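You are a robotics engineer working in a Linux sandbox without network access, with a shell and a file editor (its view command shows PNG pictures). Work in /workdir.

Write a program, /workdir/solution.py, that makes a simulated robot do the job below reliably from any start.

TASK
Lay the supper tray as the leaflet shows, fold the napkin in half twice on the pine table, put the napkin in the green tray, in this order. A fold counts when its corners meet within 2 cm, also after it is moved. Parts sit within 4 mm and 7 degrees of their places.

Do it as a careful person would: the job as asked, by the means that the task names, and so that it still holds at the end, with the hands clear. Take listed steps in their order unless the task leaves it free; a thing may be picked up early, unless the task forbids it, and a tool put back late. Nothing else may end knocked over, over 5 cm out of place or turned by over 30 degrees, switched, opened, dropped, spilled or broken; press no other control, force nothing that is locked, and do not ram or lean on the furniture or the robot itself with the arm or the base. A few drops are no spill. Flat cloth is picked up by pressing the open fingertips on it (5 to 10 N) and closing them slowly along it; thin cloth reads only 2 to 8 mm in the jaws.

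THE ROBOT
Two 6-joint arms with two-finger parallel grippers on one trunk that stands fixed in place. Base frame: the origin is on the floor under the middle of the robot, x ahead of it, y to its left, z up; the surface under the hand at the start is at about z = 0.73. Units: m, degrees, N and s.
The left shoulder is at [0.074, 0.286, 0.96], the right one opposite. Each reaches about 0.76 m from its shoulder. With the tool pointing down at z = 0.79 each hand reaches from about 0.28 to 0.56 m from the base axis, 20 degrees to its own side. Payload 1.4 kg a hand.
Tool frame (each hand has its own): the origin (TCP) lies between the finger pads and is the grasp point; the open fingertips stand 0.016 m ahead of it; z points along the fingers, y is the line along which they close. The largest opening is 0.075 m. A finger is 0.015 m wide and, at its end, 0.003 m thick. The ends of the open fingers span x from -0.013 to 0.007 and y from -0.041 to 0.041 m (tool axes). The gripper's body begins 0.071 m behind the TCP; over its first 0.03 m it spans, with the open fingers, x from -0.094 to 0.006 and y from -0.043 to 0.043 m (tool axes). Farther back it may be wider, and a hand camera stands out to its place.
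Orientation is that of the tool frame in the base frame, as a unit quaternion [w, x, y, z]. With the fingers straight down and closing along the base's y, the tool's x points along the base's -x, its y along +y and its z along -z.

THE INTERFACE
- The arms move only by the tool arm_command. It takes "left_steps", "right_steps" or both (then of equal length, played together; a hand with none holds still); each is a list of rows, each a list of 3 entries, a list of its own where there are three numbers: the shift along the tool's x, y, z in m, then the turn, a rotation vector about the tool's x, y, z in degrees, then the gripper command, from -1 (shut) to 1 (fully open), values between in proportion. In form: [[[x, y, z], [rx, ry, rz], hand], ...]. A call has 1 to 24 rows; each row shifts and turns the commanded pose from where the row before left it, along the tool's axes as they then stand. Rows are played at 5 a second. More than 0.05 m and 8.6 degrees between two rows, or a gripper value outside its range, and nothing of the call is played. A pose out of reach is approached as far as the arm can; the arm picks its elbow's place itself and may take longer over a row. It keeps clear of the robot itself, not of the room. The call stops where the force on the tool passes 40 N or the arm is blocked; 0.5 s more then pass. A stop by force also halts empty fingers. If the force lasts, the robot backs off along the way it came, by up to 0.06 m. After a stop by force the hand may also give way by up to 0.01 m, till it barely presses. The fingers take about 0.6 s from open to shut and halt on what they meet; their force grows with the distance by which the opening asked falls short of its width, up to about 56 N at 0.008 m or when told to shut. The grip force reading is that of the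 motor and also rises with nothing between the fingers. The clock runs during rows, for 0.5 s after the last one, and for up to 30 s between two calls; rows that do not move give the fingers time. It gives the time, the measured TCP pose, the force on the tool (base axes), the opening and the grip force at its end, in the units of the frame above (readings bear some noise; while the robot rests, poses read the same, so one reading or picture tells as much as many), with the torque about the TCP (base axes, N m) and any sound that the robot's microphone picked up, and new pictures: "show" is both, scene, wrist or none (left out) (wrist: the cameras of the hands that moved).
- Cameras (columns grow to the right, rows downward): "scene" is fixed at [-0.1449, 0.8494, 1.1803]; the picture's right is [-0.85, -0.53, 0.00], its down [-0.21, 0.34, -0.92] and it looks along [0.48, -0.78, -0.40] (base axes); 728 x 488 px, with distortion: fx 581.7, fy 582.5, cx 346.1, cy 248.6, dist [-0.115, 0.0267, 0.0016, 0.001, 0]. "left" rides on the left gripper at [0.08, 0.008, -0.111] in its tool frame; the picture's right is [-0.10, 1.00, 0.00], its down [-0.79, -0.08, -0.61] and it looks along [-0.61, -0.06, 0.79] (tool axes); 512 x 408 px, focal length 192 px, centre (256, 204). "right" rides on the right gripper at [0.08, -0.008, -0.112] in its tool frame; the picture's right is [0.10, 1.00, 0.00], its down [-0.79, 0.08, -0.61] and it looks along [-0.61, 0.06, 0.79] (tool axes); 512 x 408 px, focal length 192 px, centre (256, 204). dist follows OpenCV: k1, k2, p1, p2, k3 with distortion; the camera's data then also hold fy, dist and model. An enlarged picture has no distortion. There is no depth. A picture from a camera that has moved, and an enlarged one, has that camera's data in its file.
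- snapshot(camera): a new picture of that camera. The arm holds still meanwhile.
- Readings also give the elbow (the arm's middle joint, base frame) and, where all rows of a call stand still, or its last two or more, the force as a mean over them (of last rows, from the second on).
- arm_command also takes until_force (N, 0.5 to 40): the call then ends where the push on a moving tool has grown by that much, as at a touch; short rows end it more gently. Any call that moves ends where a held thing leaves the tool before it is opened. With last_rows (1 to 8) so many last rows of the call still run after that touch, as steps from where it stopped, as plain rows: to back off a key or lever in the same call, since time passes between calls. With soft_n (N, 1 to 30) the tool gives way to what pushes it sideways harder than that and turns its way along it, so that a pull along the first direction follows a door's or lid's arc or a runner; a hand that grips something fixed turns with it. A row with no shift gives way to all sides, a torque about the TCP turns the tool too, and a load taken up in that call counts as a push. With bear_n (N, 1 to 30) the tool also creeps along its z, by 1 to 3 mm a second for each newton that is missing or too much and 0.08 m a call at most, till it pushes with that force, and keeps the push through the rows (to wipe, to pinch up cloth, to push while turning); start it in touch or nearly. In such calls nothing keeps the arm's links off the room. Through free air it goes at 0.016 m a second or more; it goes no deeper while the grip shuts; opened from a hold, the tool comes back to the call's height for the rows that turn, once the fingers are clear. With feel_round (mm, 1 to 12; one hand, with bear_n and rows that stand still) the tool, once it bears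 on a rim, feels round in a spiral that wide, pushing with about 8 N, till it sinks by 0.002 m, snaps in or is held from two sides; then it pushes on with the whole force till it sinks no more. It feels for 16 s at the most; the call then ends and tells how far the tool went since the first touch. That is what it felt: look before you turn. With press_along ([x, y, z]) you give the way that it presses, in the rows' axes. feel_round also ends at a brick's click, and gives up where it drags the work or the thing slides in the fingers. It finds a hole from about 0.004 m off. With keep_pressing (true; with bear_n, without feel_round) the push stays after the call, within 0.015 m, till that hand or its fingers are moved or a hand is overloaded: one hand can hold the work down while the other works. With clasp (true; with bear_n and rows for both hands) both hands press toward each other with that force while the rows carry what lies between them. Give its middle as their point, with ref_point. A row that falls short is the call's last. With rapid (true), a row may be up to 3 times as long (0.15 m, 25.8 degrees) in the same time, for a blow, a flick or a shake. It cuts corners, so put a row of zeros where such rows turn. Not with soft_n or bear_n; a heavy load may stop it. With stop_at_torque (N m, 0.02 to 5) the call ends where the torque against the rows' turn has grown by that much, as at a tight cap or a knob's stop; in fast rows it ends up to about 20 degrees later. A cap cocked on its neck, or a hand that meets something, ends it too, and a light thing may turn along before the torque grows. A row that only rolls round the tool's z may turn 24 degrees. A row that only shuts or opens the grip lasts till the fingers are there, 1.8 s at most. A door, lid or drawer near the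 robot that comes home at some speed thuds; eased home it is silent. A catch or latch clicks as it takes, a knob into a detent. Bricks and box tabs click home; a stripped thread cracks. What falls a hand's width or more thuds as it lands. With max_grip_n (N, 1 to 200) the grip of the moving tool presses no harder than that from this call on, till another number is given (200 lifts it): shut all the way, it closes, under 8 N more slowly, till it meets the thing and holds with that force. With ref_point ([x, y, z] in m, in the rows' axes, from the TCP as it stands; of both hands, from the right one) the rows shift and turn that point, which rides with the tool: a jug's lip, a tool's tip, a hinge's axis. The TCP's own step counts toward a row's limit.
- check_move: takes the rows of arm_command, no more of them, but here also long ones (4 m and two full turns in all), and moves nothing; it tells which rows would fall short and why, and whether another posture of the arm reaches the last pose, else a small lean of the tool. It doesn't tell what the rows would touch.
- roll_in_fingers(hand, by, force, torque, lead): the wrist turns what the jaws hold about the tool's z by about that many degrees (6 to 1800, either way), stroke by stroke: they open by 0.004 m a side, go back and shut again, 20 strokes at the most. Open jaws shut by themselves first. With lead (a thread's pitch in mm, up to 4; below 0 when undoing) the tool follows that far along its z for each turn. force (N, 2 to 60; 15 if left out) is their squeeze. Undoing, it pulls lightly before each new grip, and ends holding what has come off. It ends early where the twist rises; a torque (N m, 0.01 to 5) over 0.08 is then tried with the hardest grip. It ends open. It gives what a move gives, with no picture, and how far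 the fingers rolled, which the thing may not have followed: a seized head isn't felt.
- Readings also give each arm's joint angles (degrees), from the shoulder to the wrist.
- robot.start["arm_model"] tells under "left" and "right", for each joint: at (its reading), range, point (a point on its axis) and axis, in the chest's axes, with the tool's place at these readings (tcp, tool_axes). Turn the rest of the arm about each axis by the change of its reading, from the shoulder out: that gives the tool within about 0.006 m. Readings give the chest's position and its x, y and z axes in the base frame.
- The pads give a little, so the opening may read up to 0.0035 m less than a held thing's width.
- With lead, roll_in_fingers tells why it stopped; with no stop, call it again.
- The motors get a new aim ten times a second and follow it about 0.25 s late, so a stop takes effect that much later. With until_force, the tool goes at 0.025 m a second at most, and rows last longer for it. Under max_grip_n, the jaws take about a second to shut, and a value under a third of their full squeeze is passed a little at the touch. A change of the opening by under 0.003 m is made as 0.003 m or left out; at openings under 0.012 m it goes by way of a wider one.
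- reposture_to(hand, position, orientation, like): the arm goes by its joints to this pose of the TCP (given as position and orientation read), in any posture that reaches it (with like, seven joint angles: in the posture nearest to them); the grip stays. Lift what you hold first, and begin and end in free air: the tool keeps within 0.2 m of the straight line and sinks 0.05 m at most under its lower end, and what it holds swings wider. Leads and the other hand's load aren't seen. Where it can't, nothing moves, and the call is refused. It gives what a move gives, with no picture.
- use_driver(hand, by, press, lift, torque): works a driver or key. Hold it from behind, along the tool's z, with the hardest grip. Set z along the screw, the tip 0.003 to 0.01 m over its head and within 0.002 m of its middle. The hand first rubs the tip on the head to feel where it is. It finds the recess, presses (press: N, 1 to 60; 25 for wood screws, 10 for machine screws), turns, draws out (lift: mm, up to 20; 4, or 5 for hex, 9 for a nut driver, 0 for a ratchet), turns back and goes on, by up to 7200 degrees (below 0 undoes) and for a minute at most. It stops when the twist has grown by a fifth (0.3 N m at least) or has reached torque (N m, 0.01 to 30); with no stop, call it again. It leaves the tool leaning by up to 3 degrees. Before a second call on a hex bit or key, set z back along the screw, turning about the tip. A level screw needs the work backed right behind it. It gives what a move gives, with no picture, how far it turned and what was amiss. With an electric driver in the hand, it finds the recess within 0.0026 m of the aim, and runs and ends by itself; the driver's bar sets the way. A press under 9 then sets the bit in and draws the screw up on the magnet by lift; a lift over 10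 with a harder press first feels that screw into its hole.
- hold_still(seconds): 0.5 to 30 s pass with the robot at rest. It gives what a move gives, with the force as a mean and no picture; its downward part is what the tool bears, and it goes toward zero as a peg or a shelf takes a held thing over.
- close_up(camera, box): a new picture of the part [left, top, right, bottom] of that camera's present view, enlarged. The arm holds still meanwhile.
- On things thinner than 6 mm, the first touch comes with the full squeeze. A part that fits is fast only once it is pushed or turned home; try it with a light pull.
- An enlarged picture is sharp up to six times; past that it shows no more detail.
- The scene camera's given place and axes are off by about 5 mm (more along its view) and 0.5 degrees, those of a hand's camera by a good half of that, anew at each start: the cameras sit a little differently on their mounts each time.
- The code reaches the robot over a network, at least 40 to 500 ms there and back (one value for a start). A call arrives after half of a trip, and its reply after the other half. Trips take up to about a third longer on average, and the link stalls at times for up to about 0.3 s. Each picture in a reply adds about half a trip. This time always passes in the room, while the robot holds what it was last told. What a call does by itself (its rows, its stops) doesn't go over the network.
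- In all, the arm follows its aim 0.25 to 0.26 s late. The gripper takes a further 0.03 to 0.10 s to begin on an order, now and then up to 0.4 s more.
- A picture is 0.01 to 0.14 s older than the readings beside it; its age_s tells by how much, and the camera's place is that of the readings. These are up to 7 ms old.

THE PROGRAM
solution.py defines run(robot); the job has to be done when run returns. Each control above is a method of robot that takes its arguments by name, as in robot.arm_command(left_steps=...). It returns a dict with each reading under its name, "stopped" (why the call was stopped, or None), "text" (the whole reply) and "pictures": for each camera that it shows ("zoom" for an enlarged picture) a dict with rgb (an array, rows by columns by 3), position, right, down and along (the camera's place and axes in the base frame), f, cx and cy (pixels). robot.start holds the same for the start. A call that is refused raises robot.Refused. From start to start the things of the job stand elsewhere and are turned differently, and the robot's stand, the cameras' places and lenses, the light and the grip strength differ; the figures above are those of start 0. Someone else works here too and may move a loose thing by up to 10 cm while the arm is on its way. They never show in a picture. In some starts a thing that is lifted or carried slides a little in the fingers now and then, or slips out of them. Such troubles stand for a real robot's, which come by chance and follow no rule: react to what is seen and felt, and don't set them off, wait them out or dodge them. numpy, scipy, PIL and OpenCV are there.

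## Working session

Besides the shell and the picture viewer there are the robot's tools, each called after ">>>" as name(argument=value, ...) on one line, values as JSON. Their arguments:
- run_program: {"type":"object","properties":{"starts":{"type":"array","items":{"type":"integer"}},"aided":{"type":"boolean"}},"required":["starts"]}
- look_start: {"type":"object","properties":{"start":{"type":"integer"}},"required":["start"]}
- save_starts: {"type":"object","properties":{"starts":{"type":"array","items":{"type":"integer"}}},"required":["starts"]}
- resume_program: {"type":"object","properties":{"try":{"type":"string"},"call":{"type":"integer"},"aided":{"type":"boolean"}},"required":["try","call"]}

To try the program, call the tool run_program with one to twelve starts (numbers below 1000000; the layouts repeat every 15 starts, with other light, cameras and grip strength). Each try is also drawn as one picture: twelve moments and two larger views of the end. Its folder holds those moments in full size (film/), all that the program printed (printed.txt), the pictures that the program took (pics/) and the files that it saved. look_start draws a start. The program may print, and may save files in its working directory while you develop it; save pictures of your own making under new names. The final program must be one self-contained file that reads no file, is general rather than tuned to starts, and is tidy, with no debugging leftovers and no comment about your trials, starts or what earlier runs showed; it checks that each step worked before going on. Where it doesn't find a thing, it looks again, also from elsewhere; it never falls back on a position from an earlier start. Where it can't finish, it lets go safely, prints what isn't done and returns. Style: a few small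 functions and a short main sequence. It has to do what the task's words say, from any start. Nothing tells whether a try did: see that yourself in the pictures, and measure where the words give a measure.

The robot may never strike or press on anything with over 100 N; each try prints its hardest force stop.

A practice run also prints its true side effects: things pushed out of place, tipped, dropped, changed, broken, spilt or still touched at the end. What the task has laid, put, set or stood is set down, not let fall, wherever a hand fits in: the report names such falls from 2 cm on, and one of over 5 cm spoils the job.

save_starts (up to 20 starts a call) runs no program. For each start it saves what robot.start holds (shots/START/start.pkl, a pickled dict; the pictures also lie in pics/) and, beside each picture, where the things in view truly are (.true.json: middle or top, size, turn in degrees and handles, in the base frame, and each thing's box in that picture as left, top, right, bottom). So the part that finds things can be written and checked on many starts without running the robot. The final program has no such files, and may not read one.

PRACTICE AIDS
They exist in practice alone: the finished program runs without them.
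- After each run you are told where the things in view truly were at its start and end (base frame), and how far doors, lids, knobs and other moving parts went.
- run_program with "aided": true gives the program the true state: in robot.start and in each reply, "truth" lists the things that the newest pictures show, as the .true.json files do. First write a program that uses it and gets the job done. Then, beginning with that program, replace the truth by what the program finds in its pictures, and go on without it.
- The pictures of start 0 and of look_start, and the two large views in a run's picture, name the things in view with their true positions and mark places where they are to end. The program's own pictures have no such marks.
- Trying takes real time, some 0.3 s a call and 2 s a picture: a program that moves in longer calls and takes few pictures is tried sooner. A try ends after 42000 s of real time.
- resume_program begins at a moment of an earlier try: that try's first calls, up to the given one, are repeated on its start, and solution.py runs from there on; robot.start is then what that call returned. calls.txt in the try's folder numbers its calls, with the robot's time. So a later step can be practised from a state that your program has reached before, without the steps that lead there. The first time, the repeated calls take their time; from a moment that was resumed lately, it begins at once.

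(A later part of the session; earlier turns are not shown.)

```bash
cd /workdir && ls && ls src dev runs && wc -l src/*
```

```text
dev
pics
runs
shots
solution.py
src
start0
dev:
build.py
cal1.pkl
cal1.py
cal2.py
cal3.pkl
cal3.py
cal4.py
cal5.py
cl.py
cl2.py
cl3.py
col.py
cs.py
cs.sh
e1.py
e10.py
e10b.py
e11.py
e11b.py
e12.py
e12b.py
e13.py
e14.py
e14b.py
e15.py
e15b.py
e16.py
e17.py
e2.py
e3.py
e4.py
e5.py
e6.py
e7.py
e8.py
e9.py
ed.py
head.py
k1.py
k2.py
k3.py
keys.py
lay.py
lib0.py
m1.jpg
m2.jpg
mont.py
near.py
o.txt
off.py
show.py
show2.py
sum.sh
t.py
t10.py
t11.py
t2.py
t20.py
t21.py
t22.py
t23.py
t3.py
t4.py
t5.py
t6.py
t7.py
t8.py
t9.py
tr.py

runs:
002_start8
003_start4
003_start5
004_start15
004_start23
004_start26
005_start13
006_start30
006_start34
006_start35
006_start37
006_start38
006_start41
007_start30
007_start31
007_start32
007_start37
007_start38
007_start41
008_start30
008_start35
008_start37
008_start38
008_start39
008_start41
009_start45
009_start50
009_start51
009_start53
009_start56
009_start59
010_start53
010_start59
011_start56
012_start45
012_start46
012_start49
012_start52
012_start54
012_start56
012_start57
012_start58
013_start30
013_start35
013_start37
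013_start38
013_start41
014_start30
014_start35
014_start37
014_start38
014_start45
014_start50
014_start52
014_start53
015_start30
015_start35
015_start37
015_start38
015_start45
015_start50
015_start52
015_start53
016_start30
016_start37
016_start38
016_start45
016_start52
016_start53
018_start30
018_start37
018_start38
018_start45
018_start52
018_start53
018_start60
018_start67
018_start68
019_start30
019_start37
019_start38
019_start45
019_start50
019_start52
019_start53
019_start60
020_start30
020_start45
020_start60
021_start30
021_start37
021_start38
021_start45
021_start52
021_start53
021_start60
021_start67
021_start68
022_start30
022_start37
022_start38
022_start45
022_start52
022_start53
022_start60
022_start67
022_start68
023_start53
024_start53
025_start30
026_start68
027_start30
027_start31
027_start33
027_start35
027_start37
027_start38
027_start39
027_start40
027_start41
027_start42
027_start43
027_start44

src:
a_base.py
b_models.py
c_seeing.py
d_moving.py
e_survey.py
f_finding.py
g_laying.py
h_touch.py
  179 src/a_base.py
   96 src/b_models.py
  243 src/c_seeing.py
   91 src/d_moving.py
   66 src/e_survey.py
  142 src/f_finding.py
  138 src/g_laying.py
   40 src/h_touch.py
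  995 total
```

```bash
cd /workdir && cat src/a_base.py src/b_models.py src/c_seeing.py
```

```text
"""Lay the supper tray, fold the napkin twice and put it in the green tray.

The arms' readings are several degrees off, so each picture of a known thing
also refines a model of each arm's errors. All poses are 4 x 4 matrices in the
base frame, and are true poses unless they are called readings.
"""
import functools
import itertools
from collections import namedtuple

import cv2
import numpy as np
from scipy import ndimage, signal
from scipy.spatial.transform import Rotation

TABLE = 0.73
HANDS = ("left", "right")
WIDE = 0.075    # largest opening of the jaws
TIP = 0.016     # how far the fingertips stand ahead of the TCP
UP = np.array([0.0, 0.0, 1.0])


class Failed(Exception):
    """A step of the job could not be done."""


# ---------------------------------------------------------------- geometry

def unit(v):
    return v / np.maximum(np.linalg.norm(v, axis=-1, keepdims=True), 1e-12)


def turn(rotvec):
    return cv2.Rodrigues(np.array(rotvec, float))[0]


def turn_of(rotation):
    return Rotation.from_matrix(rotation).as_rotvec()


def pose(position=(0, 0, 0), rotation=np.eye(3)):
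    result = np.eye(4)
    result[:3, :3], result[:3, 3] = rotation, position
    return result


def flat_pose(x, y, z=TABLE, yaw=0.0):
    return pose((x, y, z), turn(UP * np.radians(yaw)))


def yaw_of(direction):
    return np.degrees(np.arctan2(direction[1], direction[0]))


def level(frame):
    return flat_pose(*frame[:3, 3], yaw_of(frame[:3, 0]))


def lean_of(frame):
    return np.degrees(np.arccos(np.clip(frame[2, 2], -1, 1)))


def apply(frame, points):
    return np.asarray(points) @ frame[:3, :3].T + frame[:3, 3]


def shifted(frame, by):
    return pose(frame[:3, 3] + by, frame[:3, :3])


def difference(a, b):
    """The shift and the turn, in base axes, that lead from pose a to pose b."""
    return np.r_[b[:3, 3] - a[:3, 3], turn_of(b[:3, :3] @ a[:3, :3].T)]


def advanced(frame, by):
    return pose(frame[:3, 3] + by[:3], turn(by[3:]) @ frame[:3, :3])


def pointing(yaw, tilt=0.0, roll=0.0):
    """Tool axes with the fingers leaning from straight down: by tilt toward yaw, by roll to the left of it."""
    return Rotation.from_euler("ZXY", [yaw, roll, 180 - tilt], degrees=True).as_matrix()


def tips_at(point, rotation):
    return pose(point - TIP * rotation[:, 2], rotation)


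def circle(radius, count=48):
    angles = np.linspace(0, 2 * np.pi, count, endpoint=False)
    return radius * np.c_[np.cos(angles), np.sin(angles), np.zeros(count)]


class Chain:
    """Kinematics of one arm; joint angles are in radians."""

    def __init__(self, model, chest):
        self.used = [j for j, axis in enumerate(model["axis"]) if any(axis)]
        self.axes = unit(np.array(model["axis"])[self.used])
        self.points = np.array(model["point"])[self.used] + chest
        self.home = np.radians(model["at"])[self.used]
        self.limits = np.radians(model["range"])[self.used]
        self.tool = pose(model["tcp"] + chest, turn(turn_of(np.transpose(model["tool_axes"]))))

    def forward(self, joints):
        """The tool's pose and its Jacobian."""
        frame, axes, points = np.eye(4), [], []
        for axis, point, angle in zip(self.axes, self.points, joints - self.home):
            axes.append(frame[:3, :3] @ axis)
            points.append(apply(frame, point))
            rotation = turn(axis * angle)
            frame = frame @ pose(point - rotation @ point, rotation)
        frame = frame @ self.tool
        return frame, np.c_[np.cross(axes, frame[:3, 3] - points), axes].T

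    def inverse(self, target, joints):
        """Joint angles that come nearest to the target, and the distance left over."""
        for _ in range(25):
            frame, jacobian = self.forward(joints)
            error = difference(frame, target)
            if np.abs(error).max() < 2e-5:
                break
            step = jacobian.T @ np.linalg.solve(jacobian @ jacobian.T + 1e-5 * np.eye(6), error)
            joints = joints + step * min(1.0, 0.5 / np.abs(step).max())
            joints[2] = max(joints[2], 0.02)
        return joints, np.linalg.norm(error)


class Estimate:
    """A Kalman filter over named groups of unknowns."""

    def __init__(self):
        self.mean, self.cov, self.slots = np.zeros(0), np.zeros((0, 0)), {}

    def reset(self, name, mean, sigma):
        if name not in self.slots:
            self.slots[name] = len(self.mean) + np.arange(len(sigma))
            self.mean = np.pad(self.mean, (0, len(sigma)))
            self.cov = np.pad(self.cov, (0, len(sigma)))
        self.fade(name, 0.0, sigma)
        self.mean[self.slots[name]] = mean

    def fade(self, name, kept, sigma):
        """Keep only a share of a group, and add new uncertainty to it."""
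        slot = self.slots[name]
        self.mean[slot] *= kept
        self.cov[slot] *= kept
        self.cov[:, slot] *= kept
        self.cov[slot, slot] += np.square(sigma)

    def get(self, name, mean=None):
        return (self.mean if mean is None else mean)[self.slots[name]]

    def put(self, name, frame, sigma):
        self.reset(name, np.r_[frame[:3, 3], turn_of(frame[:3, :3])], sigma)

    def where(self, name, mean=None):
        values = self.get(name, mean)
        return pose(values[:3], turn(values[3:]))

    def solve(self, residuals, names, mean, outlier):
        """A robust Gauss-Newton step from mean; the result is not yet taken over."""
        errors = residuals(mean)
        jacobian = np.zeros((len(errors), len(mean)))
        for i in np.concatenate([self.slots[name] for name in names]):
            nudged = mean.copy()
            nudged[i] += 1e-6
            jacobian[:, i] = (residuals(nudged) - errors) / 1e-6
        prior, step = np.linalg.inv(self.cov), np.zeros(len(mean))
        for scale in outlier * np.array([4, 2, 1, 1, 1]):
            weighted = jacobian.T / (1 + ((errors + jacobian @ step) / scale) ** 2) ** 2
            cov = np.linalg.inv(prior + weighted @ jacobian)
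            step = cov @ (prior @ (self.mean - mean) - weighted @ errors)
        return mean + step, (cov + cov.T) / 2

    def update(self, residuals, names, outlier):
        self.mean, self.cov = self.solve(residuals, names, self.mean, outlier)


# ---------------------------------------------------------------- what things look like

# An outline is the outermost of some rows of points, one under the other. Its colour falls off in
# the level direction outward. With top_only it is used only where the topmost row is outermost.
Edge = namedtuple("Edge", "rows outward colour top_only")

CONTRAST = {
    "red": lambda r, g, b: r - 1.6 * g + 0.45 * b,
    "gold": lambda r, g, b: g - 0.6 * b,
    "green": lambda r, g, b: (1.5 * g - r - 0.5 * b) * 160 / (g + 60),
    "navy": lambda r, g, b: b - r,
    "white": lambda r, g, b: np.minimum(r, b),
}


def round_edge(profile, colour, top_only=False, centre=(0, 0), sense=1):
    rows = np.array([circle(radius) + [*centre, z] for radius, z in profile])
    return Edge(rows, sense * circle(1.0), colour, top_only)


def straight_edges(corners, heights, colour, trim, top_only=False):
    """The sides of an anticlockwise polygon, without its corners."""
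    corners, edges = np.pad(corners, ((0, 0), (0, 1))), []
    for a, b in zip(corners, np.roll(corners, -1, axis=0)):
        along, count = unit(b - a), max(6, int(np.linalg.norm(b - a) / 0.008))
        rows = np.array([np.linspace(a + trim * along, b - trim * along, count) + z * UP for z in heights])
        edges.append(Edge(rows, np.tile(np.cross(along, UP), (count, 1)), colour, top_only))
    return edges


def rectangle(x, y):
    return np.array([(x, y), (-x, y), (-x, -y), (x, -y)])


TRAY_HALF, TRAY_FLOOR, REST_TOP = (0.085, 0.1375), 0.005, 0.0195
GREEN_HALF, GREEN_FLOOR, GREEN_RIM = 0.105, 0.005, 0.030
STAND_HALF, STAND_TOP = (0.035, 0.071), 0.0135
STICK_HALF, STICK_THICK = 0.105, 0.007
NAPKIN = 0.322

# Radius and height of the rim, and of the shoulder and the foot below it.
Vessel = namedtuple("Vessel", "radius height below colour ring")
VESSELS = {
    "rice bowl": Vessel(0.0497, 0.0545, [(0.043, 0.023), (0.0243, 0)], "white", 0.0285),
    "relish dish": Vessel(0.0287, 0.0265, [(0.0273, 0.013), (0.0183, 0)], "green", 0.0225),
    "tea cup": Vessel(0.0267, 0.0575, [(0.0255, 0.013), (0.0203, 0)], "navy", 0.0245),
}
STICKS = ("first chopstick", "second chopstick")

# The leaflet's steps, as places in the tray's frame: x away from the diner, y to the diner's left.
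PLACES = {
    "rice bowl": (0.0225, 0.078, TRAY_FLOOR),
    "relish dish": (0.030, -0.018, TRAY_FLOOR),
    "tea cup": (0.030, -0.094, TRAY_FLOOR),
    "first chopstick": (-0.062, 0, REST_TOP + STICK_THICK / 2),
    "second chopstick": (-0.050, 0, REST_TOP + STICK_THICK / 2),
}
# The jaws' opening before a thing is taken, while it is held, and to let it go.
OPENINGS = {"rice bowl": (0.03, 0.005, 0.02), "relish dish": (WIDE, 0.057, 0.068),
            "tea cup": (WIDE, 0.053, 0.066), **dict.fromkeys(STICKS, (0.018, 0.006, 0.0095))}

STICK_SIDES = straight_edges([(0.0024, STICK_HALF), (-0.0024, STICK_HALF), (-0.0035, -STICK_HALF),
                              (0.0035, -STICK_HALF)], (0.003, -0.003), "white", 0.001)
BODIES = {**{name: np.concatenate(round_edge([v[:2], *v.below], v.colour).rows) for name, v in VESSELS.items()},
          **dict.fromkeys(STICKS, np.concatenate([side.rows[0] for side in STICK_SIDES]))}
EDGES = {
    **{name: [round_edge([v[:2], *v.below], v.colour)] for name, v in VESSELS.items()},
    "tea cup": [round_edge([(0.0267, 0.0575), (0.0255, 0.013)], "navy", True),
                round_edge([(0.0235, 0.0575)], "navy", sense=-1)],
    **dict.fromkeys(STICKS, STICK_SIDES + 4 * [STICK_SIDES[2]]),    # the thick end counts as much as a side
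    "tray": straight_edges(rectangle(*TRAY_HALF), (0.012, 0.003), "red", 0.016)
    + [round_edge([(v.ring + sense * 0.002, z) for z in (0.009, TRAY_FLOOR)], "gold", True, PLACES[name][:2], sense)
       for name, v in VESSELS.items() for sense in (1, -1)],
    "green tray": straight_edges(rectangle(GREEN_HALF, GREEN_HALF), (GREEN_RIM, 0), "green", 0.02, True),
}
# On bare wood the dish is known by its rim alone, as its glossy wall mirrors the wood.
ON_WOOD = {**EDGES, "relish dish": [round_edge([VESSELS["relish dish"][:2]], "green")]}

# Convex pieces of the gripper in the tool's frame; a finger's y counts from its inner face.
FINGER = [
    [(0.006, 0, TIP), (0.006, 0.003, TIP), (-0.009, 0, TIP), (-0.009, 0.003, TIP),
     (0.006, 0, -0.056), (0.006, 0.022, -0.056), (-0.05, 0, -0.056), (-0.05, 0.022, -0.056)],
    [(-0.009, 0, TIP), (-0.094, 0, -0.05), (-0.094, 0.008, -0.056), (0, 0, -0.056), (0, 0.02, -0.056)],
]
PALM = list(itertools.product((-0.09, 0.006), (-0.05, 0.05), (-0.056, -0.1)))
WRIST = [list(itertools.product((0.0, 0.1), (-0.025, 0.025), (-0.1, -0.135))),
         list(itertools.product((-0.09, 0.0), (-0.045, 0.045), (-0.1, -0.2)))]
FINGER_END = np.array([(0.005, 0.0077, -0.012), (0.006, 0.0027, 0.015), (0.006, 0.0002, TIP),
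                       (-0.008, 0.0002, TIP), (-0.02, 0.0002, 0.004)])


def gripper_pieces(opening):
    return [(np.array(piece) + [0, opening / 2, 0]) * [1, side, 1]
            for piece in FINGER for side in (1, -1)] + [np.array(PALM)]


# ---------------------------------------------------------------- seeing

class Arm:
    """One arm with the estimate of its errors."""

    # Joint offsets, shift of the base, shift of the tool, shift and turn of the camera.
    SIGMA = np.r_[np.radians([0.5, 1, 1, 4, 3, 4]), [0.02] * 3, [0.006] * 3, [0.003] * 3, [0.005] * 3]
    # What those leave unexplained; it changes as the joints move.
    SLACK = np.array([0.0012] * 3 + [0.004] * 3)

    def __init__(self, robot, hand, estimate):
        start = robot.start
        self.robot, self.hand, self.estimate, self.slack = robot, hand, estimate, hand + " slack"
        self.chain = Chain(start["arm_model"][hand], np.array(start["chest position"]))
        self.joints = self.chain.home
        estimate.reset(hand, 0.0, self.SIGMA)
        estimate.reset(self.slack, 0.0, self.SLACK)
        self.read(start)
        self.aim, self.asked, self.load = self.reading, self.opening, 0.0
        self.mount = np.linalg.inv(self.reading) @ camera_reading(start["pictures"][hand])
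        self.anchor()

    def anchor(self):
        """Take in that the fingertips lie within some millimetres of their reading."""
        def residuals(mean):
            return (self.tool(mean=mean) - self.reading)[:3, 3] / 0.007
        self.estimate.update(residuals, [self.hand], 9)

    def read(self, reply):
        w, x, y, z = reply[self.hand + "_orientation"]
        self.opening = reply[self.hand + "_opening"]
        self.force = np.array(reply.get(self.hand + "_mean force", reply[self.hand + "_force"]))
        self.follow(pose(reply[self.hand + "_position"], Rotation.from_quat([x, y, z, w]).as_matrix()))

    def follow(self, reading):
        joints = self.chain.inverse(reading, self.joints)[0]
        kept = np.exp(-np.linalg.norm(joints - self.joints))
        self.estimate.fade(self.slack, kept, self.SLACK * np.sqrt(1 - kept ** 2))
        self.reading, self.joints = reading, joints

    def tool(self, joints=None, mean=None):
        errors, slack = self.estimate.get(self.hand, mean), self.estimate.get(self.slack, mean)
        frame = self.chain.forward((self.joints if joints is None else joints) + errors[:6])[0]
        return pose(apply(frame, errors[9:12]) + errors[6:9] + slack[:3], turn(slack[3:]) @ frame[:3, :3])

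    def camera_in_tool(self, mean=None):
        errors = self.estimate.get(self.hand, mean)
        return pose(self.mount[:3, 3] + errors[12:15], turn(errors[15:]) @ self.mount[:3, :3])

    def joints_for(self, target):
        """The joint readings at which the tool truly has this pose, and the distance left over."""
        errors, slack = self.estimate.get(self.hand), self.estimate.get(self.slack)
        rotation = turn(-slack[3:]) @ target[:3, :3]
        position = target[:3, 3] - slack[:3] - errors[6:9] - rotation @ errors[9:12]
        joints, miss = self.chain.inverse(pose(position, rotation), self.chain.home)
        return joints - errors[:6], miss

    def reading_for(self, target):
        joints = self.joints_for(target)[0]
        return self.chain.forward(joints)[0] @ np.linalg.inv(self.tool(joints)) @ target

    def room(self, target):
        """Degrees left to the nearest joint limit, or to a stretched elbow; below 0 out of reach."""
        joints, miss = self.joints_for(target)
        low, high = self.chain.limits.T
        return -90.0 if miss > 1e-3 else np.degrees(min(*(joints - low), *(high - joints), joints[2] - 0.2))


def camera_reading(picture):
    axes = np.c_[picture["right"], picture["down"], picture["along"]]
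    return pose(picture["position"], turn(turn_of(axes)))


class View:
    """A picture from a hand's camera. It is to be used before that hand moves on."""

    def __init__(self, arm, picture):
        arm.follow(camera_reading(picture) @ np.linalg.inv(arm.mount))
        self.arm, self.f, self.centre = arm, picture["f"], np.array([picture["cx"], picture["cy"]]) - 0.5
        self.rgb = cv2.GaussianBlur(picture["rgb"].astype(np.float32), (0, 0), 0.7)

    def camera(self, mean=None):
        return self.arm.tool(mean=mean) @ self.arm.camera_in_tool(mean)

    def pixels(self, points, camera=None):
        local = apply(np.linalg.inv(self.camera() if camera is None else camera), points)
        return self.f * local[..., :2] / np.maximum(local[..., 2:], 1e-3) + self.centre

    def on_plane(self, pixels, z):
        camera = self.camera()
        rays = np.c_[(pixels - self.centre) / self.f, np.ones(len(pixels))] @ camera[:3, :3].T
        return camera[:3, 3] + rays * (z - camera[2, 3]) / np.minimum(rays[:, 2:], -1e-3)

    def open_pixels(self):
        """1 where the hand's own gripper doesn't hide the room."""
        mask = np.ones(self.rgb.shape[:2], np.float32)
        for piece in gripper_pieces(self.arm.opening):
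            outline = cv2.convexHull(np.int32(self.pixels(piece, self.arm.camera_in_tool()).round()))
            cv2.fillConvexPoly(mask, outline, 0)
            cv2.polylines(mask, [outline], True, 0, int(self.f / 50))
        return mask

    def colours(self):
        """Masks of the colours that tell the things apart."""
        r, g, b = np.moveaxis(np.log(self.rgb + 6), -1, 0)
        warm, tint = g - b, r - 1.45 * g + 0.45 * b
        lit = self.rgb.max(axis=2) > 35
        woody = lit & (np.abs(tint) < 0.13) & (warm > 0.25)
        wood = np.median(warm[woody]) if woody.mean() > 0.05 else 0.42
        blue = lit & (warm < wood - 0.55) & (tint < -0.25)
        return {
            "red": lit & (tint > 0.25),
            "brown": (tint > 0.14) & (warm > 0.1),
            "green": lit & (tint < -0.16) & (warm > -0.04),
            "blue": blue,
            "navy": (warm < wood - 0.48) & ~ndimage.binary_dilation(blue, iterations=4),
            "wood": woody & (warm > wood - 0.14),
            "white": (np.abs(tint) < 0.1) & (warm > -0.1) & (warm < wood - 0.2) & (self.rgb[..., 1] > 70),
        }


def sample(image, pixels):
    pixels = np.float32(np.clip(pixels, -9999, 9999))
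    return cv2.remap(np.float32(image), pixels[..., 0], pixels[..., 1], cv2.INTER_LINEAR)


def find_edge(view, edge, frame, camera, reach, clear):
    """Search across an edge for its step in colour: its points in view, their pixels, normals, success."""
    eye = apply(np.linalg.inv(frame), camera[:3, 3])
    outermost = np.arctan2(np.sum((edge.rows - eye) * edge.outward, axis=2), eye[2] - edge.rows[..., 2]).argmax(axis=0)
    rows = np.arange(len(outermost))
    points = edge.rows[outermost, rows]
    pixels = view.pixels(apply(frame, points), camera)
    along = unit(view.pixels(apply(frame, points + 1e-4 * np.cross(UP, edge.outward)), camera) - pixels)
    normals = along[:, ::-1] * [-1, 1]
    scale = view.f / np.linalg.norm(points - eye, axis=1)
    offsets = np.outer(np.maximum(reach * scale, 2.5), np.linspace(-1.25, 1.25, 51))
    lines = pixels[:, None] + offsets[..., None] * normals[:, None]
    profile = np.mean([sample(view.rgb, lines + aside * along[:, None]) for aside in (-1.5, 0, 1.5)], axis=0)
    spacing = np.median(offsets[:, 1] - offsets[:, 0])
    blur = max(1.0, 0.8 / spacing)
    drop = -ndimage.gaussian_filter1d(CONTRAST[edge.colour](*np.moveaxis(profile, -1, 0)), blur, order=1)
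    drop *= 2.5 * blur / (profile.mean(axis=(1, 2))[:, None] + 20)
    best = 4 + np.argmax((drop * np.exp(-np.linspace(-1, 1, 51) ** 2))[:, 4:-4], axis=1)
    found = (drop[rows, best] > 0.04) & (best > 4) & (best < 46)
    free = sample(clear, lines) > 0.99
    seen = free[:, 20:31].all(axis=1) & ~(edge.top_only & (outermost > 0))
    found &= free[rows, best - 4] & free[rows, best + 4]
    return [a[seen] for a in (points, lines[rows, best], normals / np.hypot(1, 0.0008 * scale)[:, None], found)]


def fit(view, name, reach=0.005, least=0.55, mean=None, edges=EDGES):
    """Lay a thing's edges on the picture; if enough of them match, update its pose and the arm's errors."""
    estimate, clear = view.arm.estimate, view.open_pixels()
    for other in VESSELS.keys() & estimate.slots.keys() - {name}:
        outline = view.pixels(apply(estimate.where(other), BODIES[other]))
        if np.abs(outline).max() < 1e4:
            cv2.fillConvexPoly(clear, cv2.convexHull(np.int32(outline)), 0)
    mean = estimate.mean if mean is None else mean

    def residuals(values):
        expected = view.pixels(apply(estimate.where(name, values), points[found]), view.camera(values))
        return np.sum((expected - pixels[found]) * normals[found], axis=1)

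    for width in [*np.geomspace(reach, 0.0015, 2 + int(reach / 0.004)), 0.0015]:
        parts = [find_edge(view, edge, estimate.where(name, mean), view.camera(mean), width, clear)
                 for edge in edges[name]]
        points, pixels, normals, found = map(np.concatenate, zip(*parts))
        if found.sum() < 12:
            return False
        mean, cov = estimate.solve(residuals, [view.arm.hand, view.arm.slack, name], mean, max(0.8, width / 0.003))
    matched = np.sum(np.abs(residuals(mean)) < 1.0)
    TRACE("fit", view, name, mean, points, pixels, found, matched, residuals(mean))  # DEV
    if matched < max(12, least * len(found)):
        return False
    estimate.mean, estimate.cov = mean, cov
    return True


def fit_fingers(view):
    """Correct the camera's place on the hand by where the ends of the open fingers show."""
    arm = view.arm
    ends = [(FINGER_END + [0, arm.opening / 2, 0]) * [1, side, 1] for side in (1, -1)]
    slopes = np.gradient(cv2.GaussianBlur(np.log(view.rgb + 10), (0, 0), view.f / 400), axis=(1, 0))
    shifts = np.array(list(itertools.product(np.linspace(-0.07, 0.07, 85) * view.f, repeat=2)))
    seen = []
    for end in ends:
        corners = view.pixels(end, arm.camera_in_tool())
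        outline = np.concatenate([np.linspace(a, b, count, endpoint=False)
                                  for a, b, count in zip(corners, corners[1:], (24, 4, 12, 12))])
        along, lines = unit(np.diff(outline, axis=0)), outline[:-1] + shifts[:, None]
        step = sample(slopes[0], lines) * along[:, 1:] - sample(slopes[1], lines) * along[:, :1]
        seen.append(corners[2] + shifts[np.sqrt(np.linalg.norm(step, axis=2)).sum(axis=1).argmax()])

    def residuals(mean):
        expected = view.pixels([end[2] for end in ends], arm.camera_in_tool(mean))
        return np.ravel(expected - seen) / (0.003 * view.f)

    arm.estimate.update(residuals, [arm.hand], 6)
    TRACE("fingers", np.round(residuals(arm.estimate.mean), 1))  # DEV


# The table seen from above, as a grid of cells.
CELL = 0.002
GRID = np.stack(np.meshgrid(np.arange(0.1, 0.9, CELL), np.arange(-0.7, 0.6, CELL), indexing="ij"), axis=-1)


def from_above(view, z=TABLE):
    """The colour masks laid on the level plane at z; under "seen", where the view reaches."""
    pixels = view.pixels(np.dstack([GRID, np.full(GRID.shape[:2], z)]))
    seen = sample(view.open_pixels(), pixels) > 0.99
    masks = {name: seen & (sample(mask, pixels) > 0.5) for name, mask in view.colours().items()}
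    return {"seen": seen, "rgb": sample(view.rgb, pixels), **masks}


def stencil(outlines, yaw, margin):
    """Grid masks of some convex outlines turned by yaw, and of a band round them."""
    size = int((np.linalg.norm(np.concatenate(outlines), axis=1).max() + margin) / CELL) + 2
    inside = np.zeros((2 * size + 1, 2 * size + 1), np.uint8)
    for outline in outlines:
        cells = outline[:, :2] @ flat_pose(0, 0, 0, yaw)[:2, :2].T / CELL + size
        cv2.fillConvexPoly(inside, np.int32(cells[:, ::-1].round()), 1)
    distance = cv2.distanceTransform(1 - inside, cv2.DIST_L2, 3) * CELL
    return np.float32(inside), np.float32((distance > 0.4 * margin) & (distance < margin))


def best_match(mask, around, seen, outlines, yaws=(0,), margin=0.02):
    """Where the outlines are filled by one mask and surrounded by the other: (score, x, y, yaw)."""
    def share(image, kernel):
        total, visible = (cv2.filter2D(np.float32(a), -1, kernel, borderType=cv2.BORDER_CONSTANT)
                          for a in (image & seen, seen))
        return total / np.maximum(visible, 0.6 * kernel.sum())

    matches = []
    for yaw in yaws:
        inside, band = stencil(outlines, yaw, margin)
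        score = share(mask, inside) * share(around, band)
        score = cv2.GaussianBlur(score, (0, 0), 2)
        cell = np.unravel_index(score.argmax(), score.shape)
        matches.append((score[cell], *GRID[cell], yaw))
    return max(matches)
```

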